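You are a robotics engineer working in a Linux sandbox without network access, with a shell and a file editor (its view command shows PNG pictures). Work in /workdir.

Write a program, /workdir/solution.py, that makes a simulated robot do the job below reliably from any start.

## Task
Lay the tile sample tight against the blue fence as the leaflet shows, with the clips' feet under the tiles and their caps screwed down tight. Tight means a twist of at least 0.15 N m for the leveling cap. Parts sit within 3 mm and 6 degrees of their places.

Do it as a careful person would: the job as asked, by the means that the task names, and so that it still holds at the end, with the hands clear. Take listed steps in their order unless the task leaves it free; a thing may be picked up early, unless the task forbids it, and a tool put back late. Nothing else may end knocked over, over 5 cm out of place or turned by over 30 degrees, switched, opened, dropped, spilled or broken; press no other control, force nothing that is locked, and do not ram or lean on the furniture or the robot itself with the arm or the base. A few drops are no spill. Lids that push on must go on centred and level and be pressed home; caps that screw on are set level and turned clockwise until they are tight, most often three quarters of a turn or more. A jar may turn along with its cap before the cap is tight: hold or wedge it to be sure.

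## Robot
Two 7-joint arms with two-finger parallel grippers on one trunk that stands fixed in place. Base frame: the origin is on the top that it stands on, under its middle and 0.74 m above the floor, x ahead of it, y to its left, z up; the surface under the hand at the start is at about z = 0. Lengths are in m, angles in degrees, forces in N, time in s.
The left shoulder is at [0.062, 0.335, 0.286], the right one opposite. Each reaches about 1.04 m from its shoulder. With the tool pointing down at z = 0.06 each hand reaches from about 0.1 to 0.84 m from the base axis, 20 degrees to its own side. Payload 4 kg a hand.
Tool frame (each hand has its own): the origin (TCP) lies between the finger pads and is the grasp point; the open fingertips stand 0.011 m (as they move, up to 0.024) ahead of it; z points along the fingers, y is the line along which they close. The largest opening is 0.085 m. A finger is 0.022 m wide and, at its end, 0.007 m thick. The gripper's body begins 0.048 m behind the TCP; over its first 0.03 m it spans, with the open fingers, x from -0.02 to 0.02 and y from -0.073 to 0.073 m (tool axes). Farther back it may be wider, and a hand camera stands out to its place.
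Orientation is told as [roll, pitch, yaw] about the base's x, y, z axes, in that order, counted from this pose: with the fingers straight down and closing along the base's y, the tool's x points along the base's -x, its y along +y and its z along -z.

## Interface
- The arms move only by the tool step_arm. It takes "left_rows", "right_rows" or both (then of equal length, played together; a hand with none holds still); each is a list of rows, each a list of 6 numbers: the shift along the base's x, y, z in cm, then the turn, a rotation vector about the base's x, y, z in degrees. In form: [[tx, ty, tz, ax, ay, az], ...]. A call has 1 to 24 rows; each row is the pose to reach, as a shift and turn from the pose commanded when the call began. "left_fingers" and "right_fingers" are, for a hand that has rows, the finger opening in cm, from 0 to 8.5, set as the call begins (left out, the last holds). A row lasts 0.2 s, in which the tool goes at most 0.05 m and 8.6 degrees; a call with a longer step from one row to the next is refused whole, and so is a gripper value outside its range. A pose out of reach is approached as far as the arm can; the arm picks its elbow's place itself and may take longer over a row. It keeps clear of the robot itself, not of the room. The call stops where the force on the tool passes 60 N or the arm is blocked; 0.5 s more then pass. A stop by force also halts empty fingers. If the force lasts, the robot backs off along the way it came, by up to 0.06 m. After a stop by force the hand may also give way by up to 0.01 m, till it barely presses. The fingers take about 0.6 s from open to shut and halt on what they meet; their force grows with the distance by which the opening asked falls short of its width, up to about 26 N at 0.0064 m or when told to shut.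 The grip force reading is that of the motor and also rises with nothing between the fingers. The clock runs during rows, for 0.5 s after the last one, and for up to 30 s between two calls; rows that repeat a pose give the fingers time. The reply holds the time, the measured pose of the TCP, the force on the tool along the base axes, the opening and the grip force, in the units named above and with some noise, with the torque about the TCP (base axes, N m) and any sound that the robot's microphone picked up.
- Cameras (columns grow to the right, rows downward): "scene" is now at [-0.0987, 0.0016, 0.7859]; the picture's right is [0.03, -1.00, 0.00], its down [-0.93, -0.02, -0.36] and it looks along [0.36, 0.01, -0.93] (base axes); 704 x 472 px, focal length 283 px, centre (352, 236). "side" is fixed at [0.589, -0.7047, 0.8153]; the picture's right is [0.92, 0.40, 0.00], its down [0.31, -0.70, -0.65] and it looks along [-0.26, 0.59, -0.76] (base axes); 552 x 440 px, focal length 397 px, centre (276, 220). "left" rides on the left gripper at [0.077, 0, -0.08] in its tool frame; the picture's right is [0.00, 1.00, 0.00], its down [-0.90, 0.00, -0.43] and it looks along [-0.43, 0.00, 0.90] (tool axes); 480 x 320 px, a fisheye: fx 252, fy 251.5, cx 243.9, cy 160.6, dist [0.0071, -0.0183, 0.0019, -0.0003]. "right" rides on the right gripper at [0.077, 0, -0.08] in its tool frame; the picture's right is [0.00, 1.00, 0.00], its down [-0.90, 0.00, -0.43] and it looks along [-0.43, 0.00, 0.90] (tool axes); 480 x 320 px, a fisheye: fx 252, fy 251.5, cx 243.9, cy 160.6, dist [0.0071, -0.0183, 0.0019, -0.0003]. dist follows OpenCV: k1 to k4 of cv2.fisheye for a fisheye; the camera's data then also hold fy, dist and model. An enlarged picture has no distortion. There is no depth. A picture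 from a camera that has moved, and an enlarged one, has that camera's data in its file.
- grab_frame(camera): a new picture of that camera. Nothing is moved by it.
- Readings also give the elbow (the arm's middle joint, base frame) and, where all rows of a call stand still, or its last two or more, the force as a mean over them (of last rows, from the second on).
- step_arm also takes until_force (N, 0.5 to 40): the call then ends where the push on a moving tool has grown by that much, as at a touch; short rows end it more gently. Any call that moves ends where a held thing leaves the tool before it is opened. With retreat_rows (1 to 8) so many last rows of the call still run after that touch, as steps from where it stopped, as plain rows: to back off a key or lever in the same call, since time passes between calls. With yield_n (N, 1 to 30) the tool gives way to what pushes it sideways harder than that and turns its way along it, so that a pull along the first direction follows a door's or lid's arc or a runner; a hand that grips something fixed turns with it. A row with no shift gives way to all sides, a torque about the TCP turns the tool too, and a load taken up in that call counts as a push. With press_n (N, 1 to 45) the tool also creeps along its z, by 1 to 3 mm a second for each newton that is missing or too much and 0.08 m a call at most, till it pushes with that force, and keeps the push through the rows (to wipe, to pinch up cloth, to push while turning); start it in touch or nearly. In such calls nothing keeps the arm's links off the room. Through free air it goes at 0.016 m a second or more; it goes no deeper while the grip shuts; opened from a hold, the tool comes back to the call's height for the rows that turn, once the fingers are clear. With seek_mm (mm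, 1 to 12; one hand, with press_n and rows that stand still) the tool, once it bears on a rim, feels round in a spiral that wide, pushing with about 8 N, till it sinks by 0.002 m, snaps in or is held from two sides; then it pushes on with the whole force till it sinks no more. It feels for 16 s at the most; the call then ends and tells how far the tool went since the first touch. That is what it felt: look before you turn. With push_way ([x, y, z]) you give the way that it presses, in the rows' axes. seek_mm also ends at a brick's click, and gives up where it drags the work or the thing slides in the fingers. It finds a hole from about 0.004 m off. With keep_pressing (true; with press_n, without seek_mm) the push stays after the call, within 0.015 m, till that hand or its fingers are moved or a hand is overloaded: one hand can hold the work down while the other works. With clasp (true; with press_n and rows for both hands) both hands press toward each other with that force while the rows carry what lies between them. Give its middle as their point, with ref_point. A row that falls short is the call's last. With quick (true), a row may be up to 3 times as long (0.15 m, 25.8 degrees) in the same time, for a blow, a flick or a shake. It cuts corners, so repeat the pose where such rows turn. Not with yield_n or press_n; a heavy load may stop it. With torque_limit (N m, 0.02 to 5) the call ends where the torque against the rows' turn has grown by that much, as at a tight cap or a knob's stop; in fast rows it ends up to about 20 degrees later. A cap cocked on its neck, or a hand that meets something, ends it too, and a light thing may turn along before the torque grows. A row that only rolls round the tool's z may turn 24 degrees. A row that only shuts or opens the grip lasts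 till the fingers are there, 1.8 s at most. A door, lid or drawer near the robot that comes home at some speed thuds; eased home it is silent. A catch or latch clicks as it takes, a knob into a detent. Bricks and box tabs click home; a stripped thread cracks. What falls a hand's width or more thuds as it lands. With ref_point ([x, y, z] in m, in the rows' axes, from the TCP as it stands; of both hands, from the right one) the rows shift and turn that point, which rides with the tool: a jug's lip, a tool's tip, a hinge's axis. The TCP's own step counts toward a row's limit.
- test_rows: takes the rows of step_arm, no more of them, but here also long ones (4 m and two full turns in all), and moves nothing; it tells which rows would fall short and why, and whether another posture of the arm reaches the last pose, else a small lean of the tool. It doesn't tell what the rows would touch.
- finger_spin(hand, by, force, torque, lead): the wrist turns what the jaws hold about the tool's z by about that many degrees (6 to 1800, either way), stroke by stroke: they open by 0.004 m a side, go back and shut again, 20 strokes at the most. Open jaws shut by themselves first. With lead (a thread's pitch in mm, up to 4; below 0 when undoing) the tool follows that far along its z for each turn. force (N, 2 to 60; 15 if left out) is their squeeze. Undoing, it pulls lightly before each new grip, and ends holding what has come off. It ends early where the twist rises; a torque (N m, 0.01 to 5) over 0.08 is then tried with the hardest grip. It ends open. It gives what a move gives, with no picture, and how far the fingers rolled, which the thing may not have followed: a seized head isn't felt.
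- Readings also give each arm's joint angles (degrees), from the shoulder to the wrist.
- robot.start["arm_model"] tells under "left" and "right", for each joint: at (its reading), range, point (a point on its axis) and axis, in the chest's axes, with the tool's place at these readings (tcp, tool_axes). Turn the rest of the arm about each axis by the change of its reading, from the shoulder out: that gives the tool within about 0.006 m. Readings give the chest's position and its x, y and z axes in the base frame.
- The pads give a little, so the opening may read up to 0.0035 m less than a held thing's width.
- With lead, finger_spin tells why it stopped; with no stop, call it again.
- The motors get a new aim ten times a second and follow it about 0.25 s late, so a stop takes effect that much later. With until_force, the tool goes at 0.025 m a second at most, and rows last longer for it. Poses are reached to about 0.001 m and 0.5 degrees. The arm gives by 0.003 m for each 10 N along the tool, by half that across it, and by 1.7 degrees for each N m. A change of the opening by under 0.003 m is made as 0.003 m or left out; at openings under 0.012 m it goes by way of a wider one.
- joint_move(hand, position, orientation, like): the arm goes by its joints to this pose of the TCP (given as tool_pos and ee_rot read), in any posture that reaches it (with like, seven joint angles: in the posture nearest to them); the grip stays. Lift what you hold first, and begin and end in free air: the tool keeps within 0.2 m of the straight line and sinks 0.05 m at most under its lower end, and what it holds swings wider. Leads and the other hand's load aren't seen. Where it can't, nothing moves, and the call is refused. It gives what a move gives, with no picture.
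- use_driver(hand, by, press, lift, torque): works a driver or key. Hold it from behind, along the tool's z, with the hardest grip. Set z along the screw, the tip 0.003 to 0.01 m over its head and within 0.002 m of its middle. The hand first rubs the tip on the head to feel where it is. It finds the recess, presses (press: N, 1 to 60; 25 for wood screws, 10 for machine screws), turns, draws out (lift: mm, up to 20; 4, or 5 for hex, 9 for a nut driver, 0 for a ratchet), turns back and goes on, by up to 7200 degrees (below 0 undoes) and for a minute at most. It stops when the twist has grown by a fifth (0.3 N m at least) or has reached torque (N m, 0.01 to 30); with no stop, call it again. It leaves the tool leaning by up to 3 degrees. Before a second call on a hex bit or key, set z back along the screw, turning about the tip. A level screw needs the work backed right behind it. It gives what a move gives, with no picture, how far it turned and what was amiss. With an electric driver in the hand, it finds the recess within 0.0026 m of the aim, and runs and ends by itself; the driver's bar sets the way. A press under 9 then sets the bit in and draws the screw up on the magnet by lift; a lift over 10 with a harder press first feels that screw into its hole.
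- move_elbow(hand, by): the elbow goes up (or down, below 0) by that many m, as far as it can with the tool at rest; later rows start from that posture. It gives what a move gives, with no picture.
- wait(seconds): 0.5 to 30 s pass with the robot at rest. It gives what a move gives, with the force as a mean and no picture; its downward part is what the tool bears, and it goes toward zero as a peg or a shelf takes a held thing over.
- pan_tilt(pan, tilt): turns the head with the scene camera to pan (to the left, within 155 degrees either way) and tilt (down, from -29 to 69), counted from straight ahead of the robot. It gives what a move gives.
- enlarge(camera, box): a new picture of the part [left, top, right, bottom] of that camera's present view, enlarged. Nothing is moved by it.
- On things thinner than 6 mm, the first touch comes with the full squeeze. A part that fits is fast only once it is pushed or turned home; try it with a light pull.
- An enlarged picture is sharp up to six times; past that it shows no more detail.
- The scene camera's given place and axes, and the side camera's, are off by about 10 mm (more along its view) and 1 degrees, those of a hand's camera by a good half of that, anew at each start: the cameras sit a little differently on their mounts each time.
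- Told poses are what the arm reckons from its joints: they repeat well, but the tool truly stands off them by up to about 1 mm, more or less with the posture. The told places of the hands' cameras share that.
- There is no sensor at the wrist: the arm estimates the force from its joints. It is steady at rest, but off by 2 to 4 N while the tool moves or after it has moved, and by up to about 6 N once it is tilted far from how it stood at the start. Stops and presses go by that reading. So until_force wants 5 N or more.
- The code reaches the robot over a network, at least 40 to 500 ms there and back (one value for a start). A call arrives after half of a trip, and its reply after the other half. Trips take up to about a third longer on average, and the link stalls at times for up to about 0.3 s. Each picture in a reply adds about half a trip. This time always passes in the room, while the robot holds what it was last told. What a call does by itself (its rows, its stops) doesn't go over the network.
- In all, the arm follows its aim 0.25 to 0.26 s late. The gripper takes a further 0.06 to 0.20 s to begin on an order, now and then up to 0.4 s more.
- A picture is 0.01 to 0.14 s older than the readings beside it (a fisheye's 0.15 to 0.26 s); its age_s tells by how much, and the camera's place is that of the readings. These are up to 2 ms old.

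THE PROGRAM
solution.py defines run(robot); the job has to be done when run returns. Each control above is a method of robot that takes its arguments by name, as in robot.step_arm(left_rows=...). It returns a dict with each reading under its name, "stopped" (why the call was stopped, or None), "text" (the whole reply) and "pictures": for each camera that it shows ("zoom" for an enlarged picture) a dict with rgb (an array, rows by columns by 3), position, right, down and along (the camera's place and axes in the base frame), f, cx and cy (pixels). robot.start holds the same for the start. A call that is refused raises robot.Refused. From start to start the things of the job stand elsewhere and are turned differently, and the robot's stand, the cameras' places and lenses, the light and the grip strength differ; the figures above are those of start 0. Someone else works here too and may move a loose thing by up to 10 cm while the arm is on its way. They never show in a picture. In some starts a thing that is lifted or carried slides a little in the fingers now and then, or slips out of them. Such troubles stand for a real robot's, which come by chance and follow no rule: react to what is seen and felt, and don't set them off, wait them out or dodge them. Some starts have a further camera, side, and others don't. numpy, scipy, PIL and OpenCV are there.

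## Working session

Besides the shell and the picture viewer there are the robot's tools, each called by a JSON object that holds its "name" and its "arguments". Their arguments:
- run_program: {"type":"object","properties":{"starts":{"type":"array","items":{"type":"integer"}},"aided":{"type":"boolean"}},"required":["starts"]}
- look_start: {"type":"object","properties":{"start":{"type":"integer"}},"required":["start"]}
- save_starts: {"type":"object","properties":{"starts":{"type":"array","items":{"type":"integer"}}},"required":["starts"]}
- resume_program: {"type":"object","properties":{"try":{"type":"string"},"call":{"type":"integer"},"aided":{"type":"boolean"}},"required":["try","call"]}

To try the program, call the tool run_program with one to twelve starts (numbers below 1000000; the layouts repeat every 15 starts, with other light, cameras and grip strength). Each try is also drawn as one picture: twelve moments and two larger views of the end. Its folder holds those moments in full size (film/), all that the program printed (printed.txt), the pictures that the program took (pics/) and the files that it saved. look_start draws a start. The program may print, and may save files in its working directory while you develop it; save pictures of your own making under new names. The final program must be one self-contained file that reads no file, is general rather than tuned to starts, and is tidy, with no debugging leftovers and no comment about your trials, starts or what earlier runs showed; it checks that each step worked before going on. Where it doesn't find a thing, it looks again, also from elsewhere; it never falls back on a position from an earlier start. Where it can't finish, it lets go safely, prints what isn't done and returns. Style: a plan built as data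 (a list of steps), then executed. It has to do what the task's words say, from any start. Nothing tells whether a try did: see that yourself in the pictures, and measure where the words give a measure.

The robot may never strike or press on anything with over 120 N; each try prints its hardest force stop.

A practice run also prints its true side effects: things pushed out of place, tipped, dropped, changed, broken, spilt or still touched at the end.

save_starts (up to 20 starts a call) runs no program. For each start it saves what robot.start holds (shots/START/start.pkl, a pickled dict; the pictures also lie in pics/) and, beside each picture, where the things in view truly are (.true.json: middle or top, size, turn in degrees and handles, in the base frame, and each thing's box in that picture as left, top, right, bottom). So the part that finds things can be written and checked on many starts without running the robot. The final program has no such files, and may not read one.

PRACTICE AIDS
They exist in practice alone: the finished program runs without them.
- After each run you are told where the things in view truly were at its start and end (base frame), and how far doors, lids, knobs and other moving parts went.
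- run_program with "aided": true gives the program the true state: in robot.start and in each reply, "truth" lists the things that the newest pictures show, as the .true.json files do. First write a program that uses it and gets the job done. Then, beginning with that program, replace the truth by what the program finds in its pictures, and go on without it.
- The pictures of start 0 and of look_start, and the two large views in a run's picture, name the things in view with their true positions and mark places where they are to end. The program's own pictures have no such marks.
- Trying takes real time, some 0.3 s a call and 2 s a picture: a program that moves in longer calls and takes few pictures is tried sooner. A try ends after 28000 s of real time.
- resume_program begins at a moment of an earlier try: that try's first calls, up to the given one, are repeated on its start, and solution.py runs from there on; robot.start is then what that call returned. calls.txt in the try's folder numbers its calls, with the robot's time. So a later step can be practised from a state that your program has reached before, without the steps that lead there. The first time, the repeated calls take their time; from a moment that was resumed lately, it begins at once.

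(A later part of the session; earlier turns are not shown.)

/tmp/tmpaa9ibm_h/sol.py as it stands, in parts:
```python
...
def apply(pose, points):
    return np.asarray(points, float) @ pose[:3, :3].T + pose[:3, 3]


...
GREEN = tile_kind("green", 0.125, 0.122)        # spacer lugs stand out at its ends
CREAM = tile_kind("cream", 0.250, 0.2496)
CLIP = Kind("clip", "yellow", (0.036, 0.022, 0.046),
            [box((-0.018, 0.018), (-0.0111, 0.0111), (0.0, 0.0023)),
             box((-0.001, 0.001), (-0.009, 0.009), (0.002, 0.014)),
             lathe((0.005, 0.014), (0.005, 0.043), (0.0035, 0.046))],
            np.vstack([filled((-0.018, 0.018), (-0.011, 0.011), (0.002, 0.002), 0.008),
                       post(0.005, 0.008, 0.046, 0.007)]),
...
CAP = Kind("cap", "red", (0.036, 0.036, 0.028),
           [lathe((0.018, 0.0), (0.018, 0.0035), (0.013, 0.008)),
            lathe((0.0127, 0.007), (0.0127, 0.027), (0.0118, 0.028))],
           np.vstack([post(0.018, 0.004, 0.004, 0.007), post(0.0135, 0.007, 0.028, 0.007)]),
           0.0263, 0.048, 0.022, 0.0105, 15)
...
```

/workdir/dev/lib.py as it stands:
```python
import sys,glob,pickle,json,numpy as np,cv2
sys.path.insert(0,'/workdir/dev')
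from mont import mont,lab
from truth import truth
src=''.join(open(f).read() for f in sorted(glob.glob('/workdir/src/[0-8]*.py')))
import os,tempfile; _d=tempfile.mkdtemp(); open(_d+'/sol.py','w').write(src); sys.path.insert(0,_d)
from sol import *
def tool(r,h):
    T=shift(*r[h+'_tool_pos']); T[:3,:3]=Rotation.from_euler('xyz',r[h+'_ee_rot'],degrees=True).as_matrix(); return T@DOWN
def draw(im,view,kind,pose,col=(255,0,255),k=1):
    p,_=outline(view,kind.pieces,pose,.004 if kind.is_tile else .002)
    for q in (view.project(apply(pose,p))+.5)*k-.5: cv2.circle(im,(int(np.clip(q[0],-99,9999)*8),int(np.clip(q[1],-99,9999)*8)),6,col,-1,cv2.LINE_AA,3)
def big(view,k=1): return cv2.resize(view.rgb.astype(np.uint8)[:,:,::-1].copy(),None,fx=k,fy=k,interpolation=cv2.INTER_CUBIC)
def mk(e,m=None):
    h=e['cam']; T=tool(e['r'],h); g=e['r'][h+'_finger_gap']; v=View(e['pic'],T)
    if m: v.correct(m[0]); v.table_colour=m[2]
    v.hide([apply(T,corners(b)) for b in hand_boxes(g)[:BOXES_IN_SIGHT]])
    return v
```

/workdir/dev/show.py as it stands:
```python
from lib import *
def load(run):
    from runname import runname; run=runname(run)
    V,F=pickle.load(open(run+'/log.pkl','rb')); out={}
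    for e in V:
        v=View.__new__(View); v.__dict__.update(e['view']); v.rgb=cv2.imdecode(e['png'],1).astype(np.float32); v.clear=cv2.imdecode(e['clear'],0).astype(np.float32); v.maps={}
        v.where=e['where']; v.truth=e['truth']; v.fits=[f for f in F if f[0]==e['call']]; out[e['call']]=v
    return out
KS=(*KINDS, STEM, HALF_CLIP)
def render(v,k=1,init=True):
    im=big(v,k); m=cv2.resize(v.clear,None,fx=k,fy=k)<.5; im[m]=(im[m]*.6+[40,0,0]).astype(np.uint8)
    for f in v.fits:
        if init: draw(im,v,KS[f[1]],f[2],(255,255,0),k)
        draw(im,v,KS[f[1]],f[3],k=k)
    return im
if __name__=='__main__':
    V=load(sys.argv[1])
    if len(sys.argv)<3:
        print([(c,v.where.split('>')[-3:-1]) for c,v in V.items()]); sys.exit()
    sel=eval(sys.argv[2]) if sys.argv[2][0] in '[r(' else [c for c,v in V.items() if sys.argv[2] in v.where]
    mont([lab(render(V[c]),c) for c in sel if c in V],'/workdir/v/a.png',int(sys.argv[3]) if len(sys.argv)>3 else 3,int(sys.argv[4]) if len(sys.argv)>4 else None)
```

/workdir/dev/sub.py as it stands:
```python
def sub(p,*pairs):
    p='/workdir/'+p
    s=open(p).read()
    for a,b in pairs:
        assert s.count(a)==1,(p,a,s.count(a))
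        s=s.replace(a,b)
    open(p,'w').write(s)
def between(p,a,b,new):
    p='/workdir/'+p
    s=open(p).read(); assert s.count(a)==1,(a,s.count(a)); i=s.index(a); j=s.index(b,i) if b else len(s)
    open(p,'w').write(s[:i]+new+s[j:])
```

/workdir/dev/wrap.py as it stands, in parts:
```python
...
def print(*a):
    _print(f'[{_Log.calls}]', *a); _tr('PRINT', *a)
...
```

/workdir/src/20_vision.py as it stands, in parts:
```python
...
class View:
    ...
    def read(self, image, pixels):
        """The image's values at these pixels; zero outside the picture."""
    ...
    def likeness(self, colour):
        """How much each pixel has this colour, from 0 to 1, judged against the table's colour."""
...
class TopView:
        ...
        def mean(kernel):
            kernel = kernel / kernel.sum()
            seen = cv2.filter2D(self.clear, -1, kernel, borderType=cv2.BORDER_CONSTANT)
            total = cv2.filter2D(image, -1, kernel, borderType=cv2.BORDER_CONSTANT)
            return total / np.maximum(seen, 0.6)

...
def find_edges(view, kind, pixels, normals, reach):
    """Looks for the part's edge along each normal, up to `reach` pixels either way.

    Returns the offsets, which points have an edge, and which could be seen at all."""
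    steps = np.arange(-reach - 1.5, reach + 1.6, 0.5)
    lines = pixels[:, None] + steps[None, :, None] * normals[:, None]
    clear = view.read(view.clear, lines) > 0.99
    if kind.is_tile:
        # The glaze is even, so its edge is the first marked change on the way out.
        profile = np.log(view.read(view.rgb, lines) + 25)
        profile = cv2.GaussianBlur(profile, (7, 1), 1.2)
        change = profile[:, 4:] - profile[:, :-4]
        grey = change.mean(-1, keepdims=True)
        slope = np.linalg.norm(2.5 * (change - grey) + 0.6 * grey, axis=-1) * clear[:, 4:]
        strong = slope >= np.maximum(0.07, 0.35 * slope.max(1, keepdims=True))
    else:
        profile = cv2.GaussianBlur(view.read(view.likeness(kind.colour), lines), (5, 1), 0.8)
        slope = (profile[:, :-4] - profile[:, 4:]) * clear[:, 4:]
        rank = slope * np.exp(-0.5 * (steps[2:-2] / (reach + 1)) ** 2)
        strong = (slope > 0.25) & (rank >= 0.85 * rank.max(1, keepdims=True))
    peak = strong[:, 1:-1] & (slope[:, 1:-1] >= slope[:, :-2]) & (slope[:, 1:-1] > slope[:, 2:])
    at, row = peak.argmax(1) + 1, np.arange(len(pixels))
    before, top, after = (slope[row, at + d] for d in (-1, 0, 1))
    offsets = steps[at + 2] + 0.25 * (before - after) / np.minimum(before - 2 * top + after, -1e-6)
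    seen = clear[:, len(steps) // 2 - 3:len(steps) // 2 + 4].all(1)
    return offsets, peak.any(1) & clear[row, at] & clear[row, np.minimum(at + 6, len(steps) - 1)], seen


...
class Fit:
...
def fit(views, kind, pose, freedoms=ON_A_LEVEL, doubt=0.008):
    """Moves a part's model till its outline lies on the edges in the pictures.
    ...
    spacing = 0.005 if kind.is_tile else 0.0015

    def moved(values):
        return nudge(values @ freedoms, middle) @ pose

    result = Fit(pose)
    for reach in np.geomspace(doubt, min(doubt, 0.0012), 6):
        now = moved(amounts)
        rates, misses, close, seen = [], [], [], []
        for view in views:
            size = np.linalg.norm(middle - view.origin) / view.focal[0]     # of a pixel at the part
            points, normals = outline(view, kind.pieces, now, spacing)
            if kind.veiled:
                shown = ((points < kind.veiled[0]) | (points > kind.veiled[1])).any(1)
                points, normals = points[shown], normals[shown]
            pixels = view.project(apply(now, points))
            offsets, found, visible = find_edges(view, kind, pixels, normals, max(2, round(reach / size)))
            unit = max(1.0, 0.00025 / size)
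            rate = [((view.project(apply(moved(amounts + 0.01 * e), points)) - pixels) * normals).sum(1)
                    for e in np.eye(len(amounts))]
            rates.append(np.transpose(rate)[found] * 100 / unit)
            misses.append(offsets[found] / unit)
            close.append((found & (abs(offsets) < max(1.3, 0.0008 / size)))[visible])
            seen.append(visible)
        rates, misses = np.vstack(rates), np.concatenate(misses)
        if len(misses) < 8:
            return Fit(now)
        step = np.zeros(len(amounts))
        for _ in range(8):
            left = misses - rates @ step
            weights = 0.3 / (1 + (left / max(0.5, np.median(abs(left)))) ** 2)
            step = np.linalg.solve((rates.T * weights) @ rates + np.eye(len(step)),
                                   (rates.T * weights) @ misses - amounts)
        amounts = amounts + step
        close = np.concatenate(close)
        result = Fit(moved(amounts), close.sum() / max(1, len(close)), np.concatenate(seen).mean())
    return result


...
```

```bash
cd /workdir
python3 - <<'EOF'
import sys; sys.path.insert(0,'/workdir/dev')
from sub import *
sub('src/20_vision.py',
('''        strong = slope >= np.maximum(0.07, 0.35 * slope.max(1, keepdims=True))
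''','''        strong = slope >= np.maximum(0.07, 0.35 * slope.max(1, keepdims=True))
        strong &= np.maximum.accumulate(view.read(view.likeness(kind.colour), lines), axis=1)[:, :-4] > 0.3
'''),
('''        rates, misses, close, seen = [], [], [], []
''','''        rates, misses, close, seen, ends = [], [], [], [], []
'''),
('''            seen.append(visible)
''','''            seen.append(visible)
            ends.append(np.trunc(points[visible, 1] / kind.pieces[0][:, 1].max() * 1.001))
'''),
('''        close = np.concatenate(close)
        result = Fit(moved(amounts), close.sum() / max(1, len(close)), np.concatenate(seen).mean())
''','''        close, ends = np.concatenate(close), np.concatenate(ends)
        result = Fit(moved(amounts), close.sum() / max(1, len(close)), np.concatenate(seen).mean())
        if kind.is_tile and not any(close[ends == end].sum() > max(3, 0.6 * (ends == end).sum()) for end in (-1, 1)):
            result.agreement = 0.0      # the long sides alone don't tell where a tile is
'''))
EOF
cat > dev/regress.py <<'EOF'
# re-runs the logged fits with the present code
from show import *
import collections
KN={'short green floor tile':GREEN,'long cream floor tile':CREAM,'leveling clip':CLIP,'leveling cap':CAP}
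st=collections.defaultdict(list)
for run in sys.argv[2:]:
    for c,v in load(run).items():
        w=v.where.split('>'); w=next((x for x in ('inspect_tiles','take','carry','look','overview','reach_cap','set_clip') if x in w),w[-1])
        for _,k,p0,p1,ag,si,a,kw in v.fits:
            kind=KS[k]
            if sys.argv[1] not in kind.name or not v.truth: continue
            r=fit([v],kind,p0,*a,**kw); m=apply(r.pose,kind.middle)
            T=[t for t in v.truth if t['name'] in KN and KN[t['name']].name==kind.name]
            e=min([np.linalg.norm((t['centre']-m)[:2]) for t in T],default=9)
            ok=e<(.004 if w!='overview' else .008)
            st[w,kind.name,ok].append((r.agreement,r.good))
            if (ok and w not in('look','overview') and r.agreement<min(.7,ag-.1)) or (not ok and r.good and e<.1 and abs(apply(r.pose,kind.middle)[2]-min(T,key=lambda t:np.linalg.norm(t['centre']-m))['centre'][2])<.008): print(run,c,w,kind.name,'ok' if ok else 'FALSE',round(e*1000,1),'was %.2f now %.2f sight %.2f'%(ag,r.agreement,r.in_sight))
for k in sorted(st): a=np.array(st[k]); print(k,len(a),'good %.2f'%a[:,1].mean(),np.percentile(a[:,0],[0,5,25,50,95]).round(2))
EOF
time python3 dev/regress.py tile 26.1 26.2 26.3 26.4 19 25
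```

```text
26.1 61 overview green tile FALSE 26.0 was 0.81 now 0.72 sight 1.00
('carry', 'cream tile', np.False_) 2 good 0.00 [0. 0. 0. 0. 0.]
('carry', 'cream tile', np.True_) 8 good 1.00 [0.93 0.93 0.95 0.96 0.98]
('carry', 'green tile', np.True_) 42 good 0.98 [0.22 0.77 0.86 0.94 1.  ]
('inspect_tiles', 'cream tile', np.False_) 4 good 0.00 [0. 0. 0. 0. 0.]
('inspect_tiles', 'cream tile', np.True_) 24 good 1.00 [0.78 0.96 1.   1.   1.  ]
('inspect_tiles', 'green tile', np.True_) 97 good 1.00 [0.87 0.98 1.   1.   1.  ]
('look', 'cream tile', np.False_) 14 good 0.00 [0. 0. 0. 0. 0.]
('look', 'cream tile', np.True_) 11 good 1.00 [0.92 0.96 1.   1.   1.  ]
('look', 'green tile', np.False_) 4 good 1.00 [0.68 0.7  0.77 0.82 0.86]
('look', 'green tile', np.True_) 38 good 0.97 [0.   0.94 0.97 0.99 1.  ]
('overview', 'cream tile', np.False_) 24 good 0.04 [0. 0. 0. 0. 0.]
('overview', 'cream tile', np.True_) 27 good 1.00 [0.66 0.66 0.66 0.67 1.  ]
('overview', 'green tile', np.False_) 86 good 0.77 [0.   0.   0.68 0.71 0.88]
('overview', 'green tile', np.True_) 25 good 1.00 [0.7  0.8  0.88 1.   1.  ]
('take', 'cream tile', np.False_) 1 good 0.00 [0. 0. 0. 0. 0.]
('take', 'cream tile', np.True_) 4 good 1.00 [0.99 0.99 1.   1.   1.  ]
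('take', 'green tile', np.True_) 23 good 1.00 [0.93 0.96 0.97 0.99 1.  ]
real	0m12.258s
user	0m10.807s
sys	0m1.082s
```

```bash
cd /workdir && ls && wc -l src/*.py dev/*.py && cat build.sh && cat src/10_geometry.py src/20_vision.py
```

```text
build.sh
dev
pics
runs
shots
solution.py
src
start0
v
   228 src/10_geometry.py
   450 src/20_vision.py
   257 src/30_room.py
   167 src/40_arm.py
   217 src/50_bench.py
   315 src/60_handling.py
   278 src/70_job.py
    23 src/80_run.py
    22 dev/ba.py
    50 dev/base.py
    23 dev/boards.py
    45 dev/cam.py
   116 dev/e.py
    29 dev/exp1.py
    23 dev/exp2.py
    23 dev/exp3.py
    75 dev/fake.py
    12 dev/kin.py
    18 dev/lib.py
    14 dev/mont.py
    38 dev/ortho.py
    18 dev/regress.py
     6 dev/runname.py
    21 dev/show.py
    11 dev/sub.py
    10 dev/t.py
     7 dev/t1.py
    12 dev/tr.py
     6 dev/truth.py
    91 dev/wrap.py
  2605 total
#!/bin/bash
# build.sh [final] | build.sh [resume_run step [stop]]
cd /workdir
cat src/*.py > solution.py
if [ "$1" != final ]; then
  cat dev/wrap.py >> solution.py
  if [ -n "$1" ] && [ "$1" != - ]; then sed -i "s/^RESUME = None/RESUME = ('$1', $2)/" solution.py; grep "^===== step $2 " runs/$1/trace.txt; fi
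  if [ -n "$3" ]; then sed -i "s/^STOP_AT = None/STOP_AT = $3/" solution.py; fi
fi
python3 -c "import ast;ast.parse(open('solution.py').read())"
"""Lays the tile sample of the leaflet against the blue fence and screws the leveling caps tight.

Lengths are in metres, angles in degrees, and poses are 4 x 4 matrices in the robot's base frame.
The board's own frame has its origin on the table under the fence's inner corner, x pointing out
from the back fence and y along it. A part's frame has its origin in the middle of its underside.
"""
import contextlib
import functools
import itertools
from dataclasses import dataclass, replace

import cv2
import numpy as np
from scipy.optimize import least_squares
from scipy.spatial import cKDTree
from scipy.spatial.transform import Rotation


class Trouble(Exception):
    """A step can't be done."""


# ---------------------------------------------------------------------------------------- poses

def shift(x=0.0, y=0.0, z=0.0):
    pose = np.eye(4)
    pose[:3, 3] = x, y, z
    return pose


def turn(x=0.0, y=0.0, z=0.0):
    """The turn by a rotation vector."""
    pose = np.eye(4)
    pose[:3, :3] = Rotation.from_rotvec([x, y, z], degrees=True).as_matrix()
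    return pose


def turn_vector(pose):
    return Rotation.from_matrix(pose[:3, :3]).as_rotvec(degrees=True)


def flat(x, y, z=0.0, yaw=0.0):
    return shift(x, y, z) @ turn(z=yaw)


def placed(pose, position):
    """The same orientation at another position."""
    pose = pose.copy()
    pose[:3, 3] = position
    return pose


def apply(pose, points):
    return np.asarray(points, float) @ pose[:3, :3].T + pose[:3, 3]


def heading(pose):
    return np.degrees(np.arctan2(pose[1, 0], pose[0, 0]))


def lean(pose):
    """How far the pose's z axis is from the plumb line."""
    return np.degrees(np.arccos(min(1.0, abs(pose[2, 2]))))


def tipping(pose):
    """The level rotation vector that tips the plumb line onto the pose's z axis."""
    axis = np.cross([0, 0, 1], pose[:3, 2])
    return axis / max(np.linalg.norm(axis), 1e-9) * lean(pose)


def wrap(angle, period=360.0):
    return (angle + period / 2) % period - period / 2


def apart(a, b):
    """Distance of two poses seen from above."""
    return np.linalg.norm(a[:2, 3] - b[:2, 3])


inv = np.linalg.inv
UP = np.array([0.0, 0.0, 1.0])
DOWN = np.diag([-1.0, 1.0, -1.0, 1.0])      # the tool pointing down, closing along y


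# --------------------------------------------------------------------------------------- shapes

def box(xs, ys, zs):
    return np.array(list(itertools.product(xs, ys, zs)), float)


def lathe(*rings, sides=24):
    """The corners of a round body, from (radius, height) pairs."""
    a = np.arange(sides) * 2 * np.pi / sides
    return np.vstack([np.c_[r * np.cos(a), r * np.sin(a), np.full(sides, z)] for r, z in rings])


def spread(low, high, step):
    return np.linspace(low, high, int(np.ceil((high - low) / step - 1e-6)) + 1)


def filled(xs, ys, zs, step):
    """Points that fill a box."""
    return box(*(spread(low, high, step) for low, high in (xs, ys, zs)))


def post(radius, low, high, step):
    """Points on an upright cylinder."""
    sides = max(8, int(2 * np.pi * radius / step))
    return lathe(*((radius, z) for z in spread(low, high, step)), sides=sides)


@dataclass(eq=False)
class Kind:
    """What the parts of one kind have in common."""
    name: str
    colour: str
    size: tuple             # extent along its x, y and z
    pieces: list            # convex bodies whose outline shows in its colour
    cloud: np.ndarray       # points on it, to keep the hand clear of it
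    width: float            # what the fingers read when they hold it
    opening: float          # how far the fingers open to take it
    grip_height: float      # where the middle of the pads should lie
    collar: float           # the fingertips stay above this height
    period: float           # the turn about z after which it looks the same
    veiled: tuple = ()      # (low corner, high corner) of a region that other things hide

    @property
    def is_tile(self):
        return self.name.endswith("tile")

    @property
    def middle(self):
        return np.array([0.0, 0.0, self.size[2] / 2])

    @property
    def bounds(self):
        x, y, z = self.size
        return np.array([[-x / 2, -y / 2, 0.0], [x / 2, y / 2, z]])


def tile_kind(colour, length, glazed):
    xs, ys = (-0.025, 0.025), (-length / 2, length / 2)
    glaze = box((-0.0249, 0.0249), (-glazed / 2, glazed / 2), [0.010])
    return Kind(colour + " tile", colour, (0.05, length, 0.010), [glaze],
                filled(xs, ys, (0.002, 0.010), 0.009), 0.0496, 0.068, 0.005, 0.0015, 180)


GREEN = tile_kind("green", 0.125, 0.122)        # spacer lugs stand out at its ends
CREAM = tile_kind("cream", 0.250, 0.2496)
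CLIP = Kind("clip", "yellow", (0.036, 0.022, 0.046),
            [box((-0.018, 0.018), (-0.0111, 0.0111), (0.0, 0.0023)),
             box((-0.001, 0.001), (-0.009, 0.009), (0.002, 0.014)),
             lathe((0.005, 0.014), (0.005, 0.043), (0.0035, 0.046))],
            np.vstack([filled((-0.018, 0.018), (-0.011, 0.011), (0.002, 0.002), 0.008),
                       post(0.005, 0.008, 0.046, 0.007)]),
            0.0097, 0.034, 0.036, 0.016, 180)
CAP = Kind("cap", "red", (0.036, 0.036, 0.028),
           [lathe((0.018, 0.0), (0.018, 0.0035), (0.013, 0.008)),
            lathe((0.0127, 0.007), (0.0127, 0.027), (0.0118, 0.028))],
           np.vstack([post(0.018, 0.004, 0.004, 0.007), post(0.0135, 0.007, 0.028, 0.007)]),
           0.0263, 0.048, 0.022, 0.0105, 15)
KINDS = (GREEN, CREAM, CLIP, CAP)

# What shows of a clip between two tiles, and of one with a tile on one side only.
STEM = replace(CLIP, pieces=CLIP.pieces[2:], veiled=((-1, -1, -1), (1, 1, 0.016)))
HALF_CLIP = replace(CLIP, pieces=[box((0.0, 0.018), (-0.0111, 0.0111), (0.0, 0.0023)), CLIP.pieces[2]],
                    veiled=((-1, -1, -1), (0.009, 1, 0.016)))


@dataclass(eq=False)
class Part:
    kind: Kind
    pose: np.ndarray

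    @property
    def middle(self):
        return apply(self.pose, self.kind.middle)

    @property
    def cloud(self):
        return apply(self.pose, self.kind.cloud)


# The board, in its own frame.
BED_TOP, RIB_TOP, FENCE_TOP, TILE_TOP = 0.012, 0.0155, 0.0223, 0.0255
BED = ((-0.020, 0.200), (-0.020, 0.275))
FENCES = [((-0.020, 0.0), (-0.020, 0.275)), ((0.0, 0.200), (-0.020, 0.0))]
SCREWS = np.array([[-0.010, 0.245, FENCE_TOP], [-0.010, 0.025, FENCE_TOP],
                   [0.0375, -0.010, FENCE_TOP], [0.1775, -0.010, FENCE_TOP]])
BOARD_MIDDLE = np.array([0.090, 0.1275, RIB_TOP])

# The leaflet, in a frame under the middle of its lower edge, with x pointing out from its face.
LEAFLET_WIDTH, LEAFLET_HEIGHT, LEAFLET_LEAN, LEAFLET_DEPTH = 0.42, 0.265, 0.137, 0.193
LEAFLET_HULL = np.vstack([box((0.0, -LEAFLET_DEPTH), (-0.21, 0.21), [0.0]),
                          box([-LEAFLET_LEAN], (-0.21, 0.21), [LEAFLET_HEIGHT])])


def fingertip(gap):
    """How far the fingertips stand ahead of the tool's origin at this opening."""
    return np.interp(gap, [0.0, 0.012, 0.030, 0.050, 0.070, 0.085],
                     [0.0240, 0.0242, 0.0236, 0.0208, 0.0162, 0.0110])


def hand_boxes(gap):
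    """The hand in its tool frame, as (low corner, high corner) pairs.

    The fingers and the palm, which the hand's camera sees, come first."""
    h, t = gap / 2, fingertip(gap)
    finger = [((-0.011, h, t - 0.038), (0.011, h + 0.007, t)),
              ((-0.008, h, t - 0.033), (0.008, h + 0.014, t - 0.007)),
              ((-0.014, h, t - 0.045), (0.014, h + 0.024, t - 0.032)),
              ((-0.019, h, t - 0.058), (0.019, h + 0.032, t - 0.044)),
              ((-0.019, min(h, 0.02), -0.100), (0.019, 0.066 + 0.2 * h, t - 0.060))]
    mirrored = [((low[0], -high[1], low[2]), (high[0], -low[1], high[2])) for low, high in finger]
    body = [((-0.020, -0.040, -0.080), (0.020, 0.040, -0.049)),
            ((-0.038, -0.040, -0.130), (0.038, 0.040, -0.070)),
            ((-0.055, -0.020, -0.122), (0.097, 0.020, -0.080)),
            ((-0.045, -0.047, -0.172), (0.080, 0.047, -0.128))]
    return np.array(finger + mirrored + body)


BOXES_IN_SIGHT = 11


def corners(bounds):
    return box(*np.transpose(bounds))


# --------------------------------------------------------------------------------------- vision

USUAL_TABLE_COLOUR = np.array([119.0, 105.0, 83.0])


def ramp(value, low, high):
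    return np.clip((value - low) / (high - low), 0, 1).astype(np.float32)


def nudge(change, about):
    """The small motion [x, y, z, rotation vector] about a point."""
    return shift(*(about + change[:3])) @ turn(*change[3:]) @ shift(*-np.asarray(about))


class View:
    """A picture and the camera that took it. The camera sits on a carrier, a hand or the head."""

    def __init__(self, picture, carrier, told=None):
        self.rgb = picture["rgb"].astype(np.float32)
        self.carrier = carrier
        self.told = self.told_pose(picture) if told is None else told
        self.focal = np.array([picture["f"], picture.get("fy", picture["f"])], float)
        self.centre = np.array([picture["cx"], picture["cy"]], float) - 0.5
        self.dist = picture.get("dist")
        self.clear = np.ones(self.rgb.shape[:2], np.float32)
        self.set_table_colour(USUAL_TABLE_COLOUR)
        self.correct(np.eye(4))

    @staticmethod
    def told_pose(picture):
        pose = shift(*picture["position"])
        u, _, v = np.linalg.svd(np.array([picture["right"], picture["down"], picture["along"]]).T)
        pose[:3, :3] = u @ v
        return pose

    def set_table_colour(self, colour):
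        self.table_colour, self.maps = colour, {}
        return colour

    def correct(self, mount):
        """Allows for the camera's error of mounting, a small motion in the carrier's frame."""
        self.pose = self.carrier @ mount @ inv(self.carrier) @ self.told
        self.origin = self.pose[:3, 3]
        return self

    def bend(self, angle):
        return 1 + sum(k * angle ** (2 * i + 2) for i, k in enumerate(self.dist))

    def project(self, points):
        local = (np.asarray(points, float) - self.origin) @ self.pose[:3, :3]
        if self.dist is None:
            return local[..., :2] / np.maximum(local[..., 2:], 1e-3) * self.focal + self.centre
        radius = np.maximum(np.linalg.norm(local[..., :2], axis=-1, keepdims=True), 1e-9)
        angle = np.minimum(np.arctan2(radius, local[..., 2:]), 1.5)
        return local[..., :2] * angle * self.bend(angle) / radius * self.focal + self.centre

    def on_plane(self, pixels, z):
        """Where the rays through these pixels meet the height z."""
        m = (np.asarray(pixels, float) - self.centre) / self.focal
        depth = np.ones(m.shape[:-1] + (1,))
        if self.dist is not None:
            angle = radius = np.maximum(np.linalg.norm(m, axis=-1, keepdims=True), 1e-9)
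            for _ in range(6):
                angle = radius / self.bend(angle)
            m, depth = m * np.sin(angle) / radius, np.cos(angle)
        rays = np.concatenate([m, depth], -1) @ self.pose[:3, :3].T
        return self.origin + rays * (z - self.origin[2]) / np.minimum(rays[..., 2:], -1e-3)

    def frame(self, point, half):
        """A box inside the picture that reaches `half` pixels round a point, if it can."""
        size = np.array(self.rgb.shape[1::-1])
        half = np.minimum(half, size / 2)
        middle = np.clip(self.project(point), half, size - half)
        return np.r_[middle - half, middle + half].round().astype(int).tolist()

    def read(self, image, pixels):
        """The image's values at these pixels; zero outside the picture."""
        shape = pixels.shape[:-1]
        grid = np.clip(pixels, -9, 9000).astype(np.float32).reshape(-1, shape[-1], 2)
        if len(grid) > 30000:
            grid = grid.reshape(shape[0], -1, 2)
        values = cv2.remap(image, grid[..., 0], grid[..., 1], cv2.INTER_LINEAR)
        return values.reshape(shape + image.shape[2:])

    def silhouette(self, bodies, grow=0):
        """The mask of the pixels that these convex bodies cover."""
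        mask = np.zeros(self.clear.shape, np.uint8)
        for body in bodies:
            a, b = np.triu_indices(len(body))
            mix = np.linspace(0, 1, 7)[:, None, None]
            points = (mix * body[a] + (1 - mix) * body[b]).reshape(-1, 3)
            points = points[(points - self.origin) @ self.pose[:3, 2] > 0.01]
            if len(points) > 2:
                pixels = np.clip(self.project(points), -5000, 5000).round().astype(np.int32)
                cv2.fillConvexPoly(mask, cv2.convexHull(pixels), 1)
        return cv2.dilate(mask, np.ones((2 * grow + 1,) * 2, np.uint8))

    def hide(self, bodies, grow=2):
        """Leaves out of all measurements what lies behind these bodies."""
        self.clear = self.clear * (1 - self.silhouette(bodies, grow))
        return self

    def likeness(self, colour):
        """How much each pixel has this colour, from 0 to 1, judged against the table's colour."""
        if not self.maps:
            smooth = cv2.GaussianBlur(self.rgb, (0, 0), 0.7)
            r, g, b = np.moveaxis(smooth / self.table_colour + 0.04, -1, 0)
            total = r + g + b
            warm, cool = np.log(r / g), np.log(b / g)
            lit = ramp(total, 0.55, 0.8)
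            self.maps = {
                "red": ramp((r - np.maximum(g, b)) / total, 0.05, 0.14),
                "yellow": ramp((np.minimum(r, g) - b) / total, 0.04, 0.13),
                "green": ramp(-warm, 0.12, 0.20) * ramp(-cool, -0.36, -0.28) * lit,
                "blue": ramp(cool - warm, 0.55, 0.80) * ramp(cool, 0.33, 0.45),
                "cream": (ramp(total, 3.3, 3.9) * ramp(cool, 0.04, 0.10) * ramp(-cool, -0.34, -0.27)
                          * ramp(warm, -0.22, -0.15)),
                "table": ramp(-abs(warm), -0.09, -0.05) * ramp(-abs(cool), -0.13, -0.08) * lit}
        return self.maps[colour]
< truncated lines 401-437 >
...m()
            seen = cv2.filter2D(self.clear, -1, kernel, borderType=cv2.BORDER_CONSTANT)
            total = cv2.filter2D(image, -1, kernel, borderType=cv2.BORDER_CONSTANT)
            return total / np.maximum(seen, 0.6)

        best, best_yaw = np.zeros_like(image), np.zeros_like(image)
        for yaw in yaws if image.sum() > 50 else []:
            inner, near, far = (self.stencil(rectangles, yaw, half, g) for g in (-0.003, 0.002, 0.014))
            score = mean(inner) - mean(far - near)
            best_yaw[score > best] = yaw
            best = np.maximum(best, score)
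        while best.max() > least:
            row, column = np.unravel_index(best.argmax(), best.shape)
            yaw = best_yaw[row, column]
            yield (*self.point([column, row]), yaw)
            taken = self.stencil(rectangles, yaw, half, 0.02)
            rows, columns = np.nonzero(taken)
            best[np.clip(rows + row - len(taken) // 2, 0, len(best) - 1),
                 np.clip(columns + column - len(taken) // 2, 0, len(best) - 1)] = 0


def outline(view, pieces, pose, spacing):
    """Points on the outline of convex pieces, in their own frame, and its normals in the picture."""
    toward = apply(pose, np.vstack(pieces).mean(0)) - view.origin
    aim = Rotation.align_vectors([[0, 0, 1]], [toward])[0].as_matrix()

    def flatten(points):
        local = (apply(pose, points) - view.origin) @ aim.T
        return (local[:, :2] / np.maximum(local[:, 2:], 1e-3)).astype(np.float32)

    rims = [p[cv2.convexHull(flatten(p) * 1000, returnPoints=False)[:, 0]] for p in pieces]
    points, ahead = [], []
    for rim in rims:
        ends = np.roll(rim, -1, 0)
        lengths = np.linalg.norm(ends - rim, axis=1)
        marks = np.arange(spacing / 2, lengths.sum(), spacing)
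        edge = np.searchsorted(np.cumsum(lengths), marks)
        way = (ends - rim)[edge] / lengths[edge, None]
        samples = ends[edge] - way * (np.cumsum(lengths)[edge] - marks)[:, None]
        free = np.ones(len(samples), bool)
        for other in (r for r in rims if r is not rim):
            a = flatten(other)
            side, offset = np.roll(a, -1, 0) - a, flatten(samples)[:, None] - a
            free &= (side[:, 0] * offset[..., 1] - side[:, 1] * offset[..., 0]).min(1) < 0
        points.append(samples[free])
        ahead.append(samples[free] + way[free] * 1e-4)
    points, ahead = np.vstack(points), np.vstack(ahead)
    tangents = view.project(apply(pose, ahead)) - view.project(apply(pose, points))
    tangents /= np.maximum(np.linalg.norm(tangents, axis=1, keepdims=True), 1e-9)
    return points, tangents[:, ::-1] * [1, -1]


def find_edges(view, kind, pixels, normals, reach):
    """Looks for the part's edge along each normal, up to `reach` pixels either way.

    Returns the offsets, which points have an edge, and which could be seen at all."""
    steps = np.arange(-reach - 1.5, reach + 1.6, 0.5)
    lines = pixels[:, None] + steps[None, :, None] * normals[:, None]
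    clear = view.read(view.clear, lines) > 0.99
    if kind.is_tile:
        # The glaze is even, so its edge is the first marked change on the way out.
        profile = np.log(view.read(view.rgb, lines) + 25)
        profile = cv2.GaussianBlur(profile, (7, 1), 1.2)
        change = profile[:, 4:] - profile[:, :-4]
        grey = change.mean(-1, keepdims=True)
        slope = np.linalg.norm(2.5 * (change - grey) + 0.6 * grey, axis=-1) * clear[:, 4:]
        strong = slope >= np.maximum(0.07, 0.35 * slope.max(1, keepdims=True))
        strong &= np.maximum.accumulate(view.read(view.likeness(kind.colour), lines), axis=1)[:, :-4] > 0.3
    else:
        profile = cv2.GaussianBlur(view.read(view.likeness(kind.colour), lines), (5, 1), 0.8)
        slope = (profile[:, :-4] - profile[:, 4:]) * clear[:, 4:]
        rank = slope * np.exp(-0.5 * (steps[2:-2] / (reach + 1)) ** 2)
        strong = (slope > 0.25) & (rank >= 0.85 * rank.max(1, keepdims=True))
    peak = strong[:, 1:-1] & (slope[:, 1:-1] >= slope[:, :-2]) & (slope[:, 1:-1] > slope[:, 2:])
    at, row = peak.argmax(1) + 1, np.arange(len(pixels))
    before, top, after = (slope[row, at + d] for d in (-1, 0, 1))
    offsets = steps[at + 2] + 0.25 * (before - after) / np.minimum(before - 2 * top + after, -1e-6)
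    seen = clear[:, len(steps) // 2 - 3:len(steps) // 2 + 4].all(1)
    return offsets, peak.any(1) & clear[row, at] & clear[row, np.minimum(at + 6, len(steps) - 1)], seen


ON_A_LEVEL = np.diag([0.01, 0.01, 0.0, 0.0, 0.0, 15.0])[[0, 1, 5]]


@dataclass
class Fit:
    pose: np.ndarray
    agreement: float = 0.0      # share of the outline in sight that lies on an edge
    in_sight: float = 0.0       # share of the outline that is in sight

    @property
    def good(self):
        return self.agreement > 0.6 and self.in_sight > 0.4


def fit(views, kind, pose, freedoms=ON_A_LEVEL, doubt=0.008):
    """Moves a part's model till its outline lies on the edges in the pictures.

    Each row of `freedoms` is a motion that the part may have made, at its usual size, about its
    middle and in the base's axes. `doubt` is how far off the outline may be at first."""
    middle = apply(pose, kind.middle)
    amounts = np.zeros(len(freedoms))
    spacing = 0.005 if kind.is_tile else 0.0015

    def moved(values):
        return nudge(values @ freedoms, middle) @ pose

    result = Fit(pose)
    for reach in np.geomspace(doubt, min(doubt, 0.0012), 6):
        now = moved(amounts)
        rates, misses, close, seen, ends = [], [], [], [], []
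        for view in views:
            size = np.linalg.norm(middle - view.origin) / view.focal[0]     # of a pixel at the part
            points, normals = outline(view, kind.pieces, now, spacing)
            if kind.veiled:
                shown = ((points < kind.veiled[0]) | (points > kind.veiled[1])).any(1)
                points, normals = points[shown], normals[shown]
            pixels = view.project(apply(now, points))
            offsets, found, visible = find_edges(view, kind, pixels, normals, max(2, round(reach / size)))
            unit = max(1.0, 0.00025 / size)
            rate = [((view.project(apply(moved(amounts + 0.01 * e), points)) - pixels) * normals).sum(1)
                    for e in np.eye(len(amounts))]
            rates.append(np.transpose(rate)[found] * 100 / unit)
            misses.append(offsets[found] / unit)
            close.append((found & (abs(offsets) < max(1.3, 0.0008 / size)))[visible])
            seen.append(visible)
            ends.append(np.trunc(points[visible, 1] / kind.pieces[0][:, 1].max() * 1.001))
        rates, misses = np.vstack(rates), np.concatenate(misses)
        if len(misses) < 8:
            return Fit(now)
        step = np.zeros(len(amounts))
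        for _ in range(8):
            left = misses - rates @ step
            weights = 0.3 / (1 + (left / max(0.5, np.median(abs(left)))) ** 2)
            step = np.linalg.solve((rates.T * weights) @ rates + np.eye(len(step)),
                                   (rates.T * weights) @ misses - amounts)
        amounts = amounts + step
        close, ends = np.concatenate(close), np.concatenate(ends)
        result = Fit(moved(amounts), close.sum() / max(1, len(close)), np.concatenate(seen).mean())
        if kind.is_tile and not any(close[ends == end].sum() > max(3, 0.6 * (ends == end).sum()) for end in (-1, 1)):
            result.agreement = 0.0      # the long sides alone don't tell where a tile is
    return result


def colour_share(view, kind, pose):
    """The share of the part's silhouette that shows its colour."""
    mask = view.silhouette([apply(pose, p[::max(1, len(p) // 24)]) for p in kind.pieces]) * view.clear
    return (view.likeness(kind.colour) * mask).sum() / max(1.0, mask.sum())


def find_board(view):
    """The board's rough pose from its L of blue fences, or None."""
    top = TopView(view, (0.3, 0.0), 0.75, FENCE_TOP, cell=0.005)
    about_middle = [tuple(np.subtract(r, m) for r, m in zip(fence, BOARD_MIDDLE)) for fence in FENCES]
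    for x, y, yaw in top.match("blue", about_middle, np.arange(0, 360, 3), 0.6):
        return flat(x, y, 0, yaw) @ shift(*-BOARD_MIDDLE[:2])
    return None


def find_screws(view, board):
    """The fence's white screws in a picture, as (index, pixel) pairs."""
    blue = (view.likeness("blue") > 0.5).astype(np.uint8)
    contours, nesting = cv2.findContours(blue, cv2.RETR_CCOMP, cv2.CHAIN_APPROX_NONE)
    spots = []
    for contour, links in zip(contours, nesting[0] if contours else []):
        if links[3] < 0 or len(contour) < 8:
            continue
        across = np.ptp(view.on_plane(contour[:, 0], FENCE_TOP), axis=0)[:2]
        mask = cv2.drawContours(np.zeros_like(blue), [contour], -1, 1, -1)
        red = view.rgb[..., 0]
        low = np.median(red[cv2.dilate(mask, np.ones((5, 5), np.uint8)) > mask])
        high = red[mask > 0].max()
        if across.min() > 0.004 and across.max() < 0.018 and high > low + 35:
            moments = cv2.moments(mask * np.clip((red - low) / (high - low) - 0.2, 0, 0.6))
            spots.append([moments["m10"] / moments["m00"], moments["m01"] / moments["m00"]])
    if not spots:
        return []
    errors = view.on_plane(spots, FENCE_TOP)[:, None, :2] - apply(board, SCREWS)[:, :2]
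    near = errors[np.linalg.norm(errors, axis=-1) < (0.05 if len(spots) > 1 else 0.012)]
    groups = [np.argwhere(np.linalg.norm(errors - e, axis=-1) < 0.016) for e in near]
    best = max(groups, key=len, default=[])
    return [(screw, np.array(spots[spot])) for spot, screw in best] if len(best) >= min(2, len(spots)) else []


def solve_mount(sightings, board, pivot, board_is_known=False):
    """A camera's error of mounting and the board's pose, from (view, screws) pairs.

    Returns them and the typical miss, in metres on the board."""
    usual = np.array([0.007] * 3 + [0.8] * 3 + [0.03, 0.03, 3.0]) * np.r_[[1] * 6, [not board_is_known] * 3]

    def unpack(x):
        x = x * usual
        return nudge(x[:6], pivot), board @ flat(x[6], x[7], 0, x[8])

    def misses(x):
        mount, pose = unpack(x)
        screws = apply(pose, SCREWS)
        return np.concatenate([(view.correct(mount).on_plane(pixel, FENCE_TOP) - screws[i])[:2]
                               for view, found in sightings for i, pixel in found])

    x = least_squares(lambda x: np.r_[misses(x) / 0.0004, x / 2], np.zeros(9), loss="soft_l1").x
    return (*unpack(x), np.median(abs(misses(x))))


def table_colour(views, board):
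    """The table's colour as one camera shows it, from a band around the board."""
    band = filled((-0.02, 0.28), (-0.10, 0.36), (0, 0), 0.01)
    band = apply(board, band[(band[:, 0] > 0.24) | (abs(band[:, 1] - BOARD_MIDDLE[1]) > 0.19)])
    colours = np.vstack([v.read(v.rgb * v.clear[..., None], v.project(band)) for v in views])
    colours = colours[(colours[:, 0] > colours[:, 1]) & (colours[:, 1] > 1.08 * colours[:, 2])]
    return np.median(colours, axis=0) if len(colours) > 30 else views[0].table_colour


def find_table(view, board):
    """The corners of the part of the table that the picture shows."""
    middle = apply(board, BOARD_MIDDLE)
    top = TopView(view, middle, 0.9, 0.0, cell=0.008)
    mask = cv2.morphologyEx((top.draw("table") > 0.5).astype(np.uint8), cv2.MORPH_OPEN, np.ones((6, 6)))
    _, labels, stats, _ = cv2.connectedComponentsWithStats(mask)
    large = 1 + np.flatnonzero(stats[1:, cv2.CC_STAT_AREA] > 0.25 * stats[1:, cv2.CC_STAT_AREA].max(initial=0))
    points = np.vstack([top.point(np.argwhere(np.isin(labels, large))[:, ::-1]), middle[:2]])
    return cv2.convexHull(points.astype(np.float32))[:, 0]


def find_leaflet(view, board):
    """The leaflet's pose: where the table shows just outside its outline and not inside it."""
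    def border(margin):
        up = np.linspace(0.05, 0.5, 10)
        sides = [np.c_[-LEAFLET_LEAN * up, np.full(10, s * (LEAFLET_WIDTH / 2 + margin)), LEAFLET_HEIGHT * up]
                 for s in (-1, 1)]
        return np.vstack(sides + [box([margin], np.linspace(-0.2, 0.2, 20), [0.0])])

    places = apply(board, filled((-0.25, -0.02), (-0.15, 0.40), (0, 0), 0.006))
    best = (-np.inf, None)
    for yaw in heading(board) + np.arange(-45, 46, 1.5):
        outer, inner = (view.read(view.likeness("table"),
                                  view.project(places[:, None] + apply(turn(z=yaw), border(m)))).mean(1)
                        for m in (0.007, -0.007))
        score = outer - inner
        if score.max() > best[0]:
            best = (score.max(), flat(*places[score.argmax()], yaw))
    return best[1]


def guess_tiles(view, kind, middle, half):
    top = TopView(view, middle, half, kind.size[2])
    rectangle = tuple((-s / 2, s / 2) for s in kind.size[:2])
    found = top.match(kind.colour, [rectangle], np.arange(0, 180, 5), 0.5)
    return [[flat(x, y, 0, yaw)] for x, y, yaw in itertools.islice(found, 6)]


def guess_small_parts(view, kind):
    mask = (view.likeness(kind.colour) * view.clear > 0.5).astype(np.uint8)
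    mask = cv2.morphologyEx(mask, cv2.MORPH_CLOSE, np.ones((3, 3), np.uint8))
    _, _, stats, middles = cv2.connectedComponentsWithStats(mask)
    guesses = []
    for area, pixel in zip(stats[1:, cv2.CC_STAT_AREA], middles[1:]):
        point = view.on_plane(pixel, 0.011)
        area = area * (np.linalg.norm(point - view.origin) / view.focal[0]) ** 2
        if 0.0003 < area < 0.003:
            guesses.append([flat(*point[:2], 0, yaw) for yaw in np.arange(0, kind.period, 30)])
    return guesses



def stands_on_table(view, part):
    """Whether the table shows around the part."""
    body = [apply(part.pose, corners(part.kind.bounds))]
    pixels = view.focal[0] / np.linalg.norm(part.middle - view.origin)      # to a metre
    ring = (view.silhouette(body, round(0.016 * pixels)) - view.silhouette(body, 1)) * view.clear
    return (view.likeness("table") * ring).sum() > 0.25 * ring.sum()


def is_gone(view, part):
    """Whether the bare table shows where the part was."""
    pixels = view.project(part.cloud)
    return (view.read(view.likeness("table") * view.clear, pixels) > 0.5).mean() > 0.7


def find_parts(view, middle, half, known):
    """The parts that stand on the table within `half` of a point."""
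    parts = []
    for kind in KINDS:
        guesses = guess_tiles(view, kind, middle, half + 0.1) if kind.is_tile else guess_small_parts(view, kind)
        guesses += [[part.pose] for part in known if part.kind is kind]
        for poses in guesses:
            if (np.linalg.norm(poses[0][:2, 3] - middle[:2]) > half
                    or any(p.kind is kind and apart(p.pose, poses[0]) < 0.02 for p in parts)):
                continue
            best = max((fit([view], kind, pose) for pose in poses), key=lambda f: f.agreement)
            part = Part(kind, best.pose)
            if best.good and colour_share(view, kind, best.pose) > 0.45 and stands_on_table(view, part):
                parts.append(part)
    return parts
```

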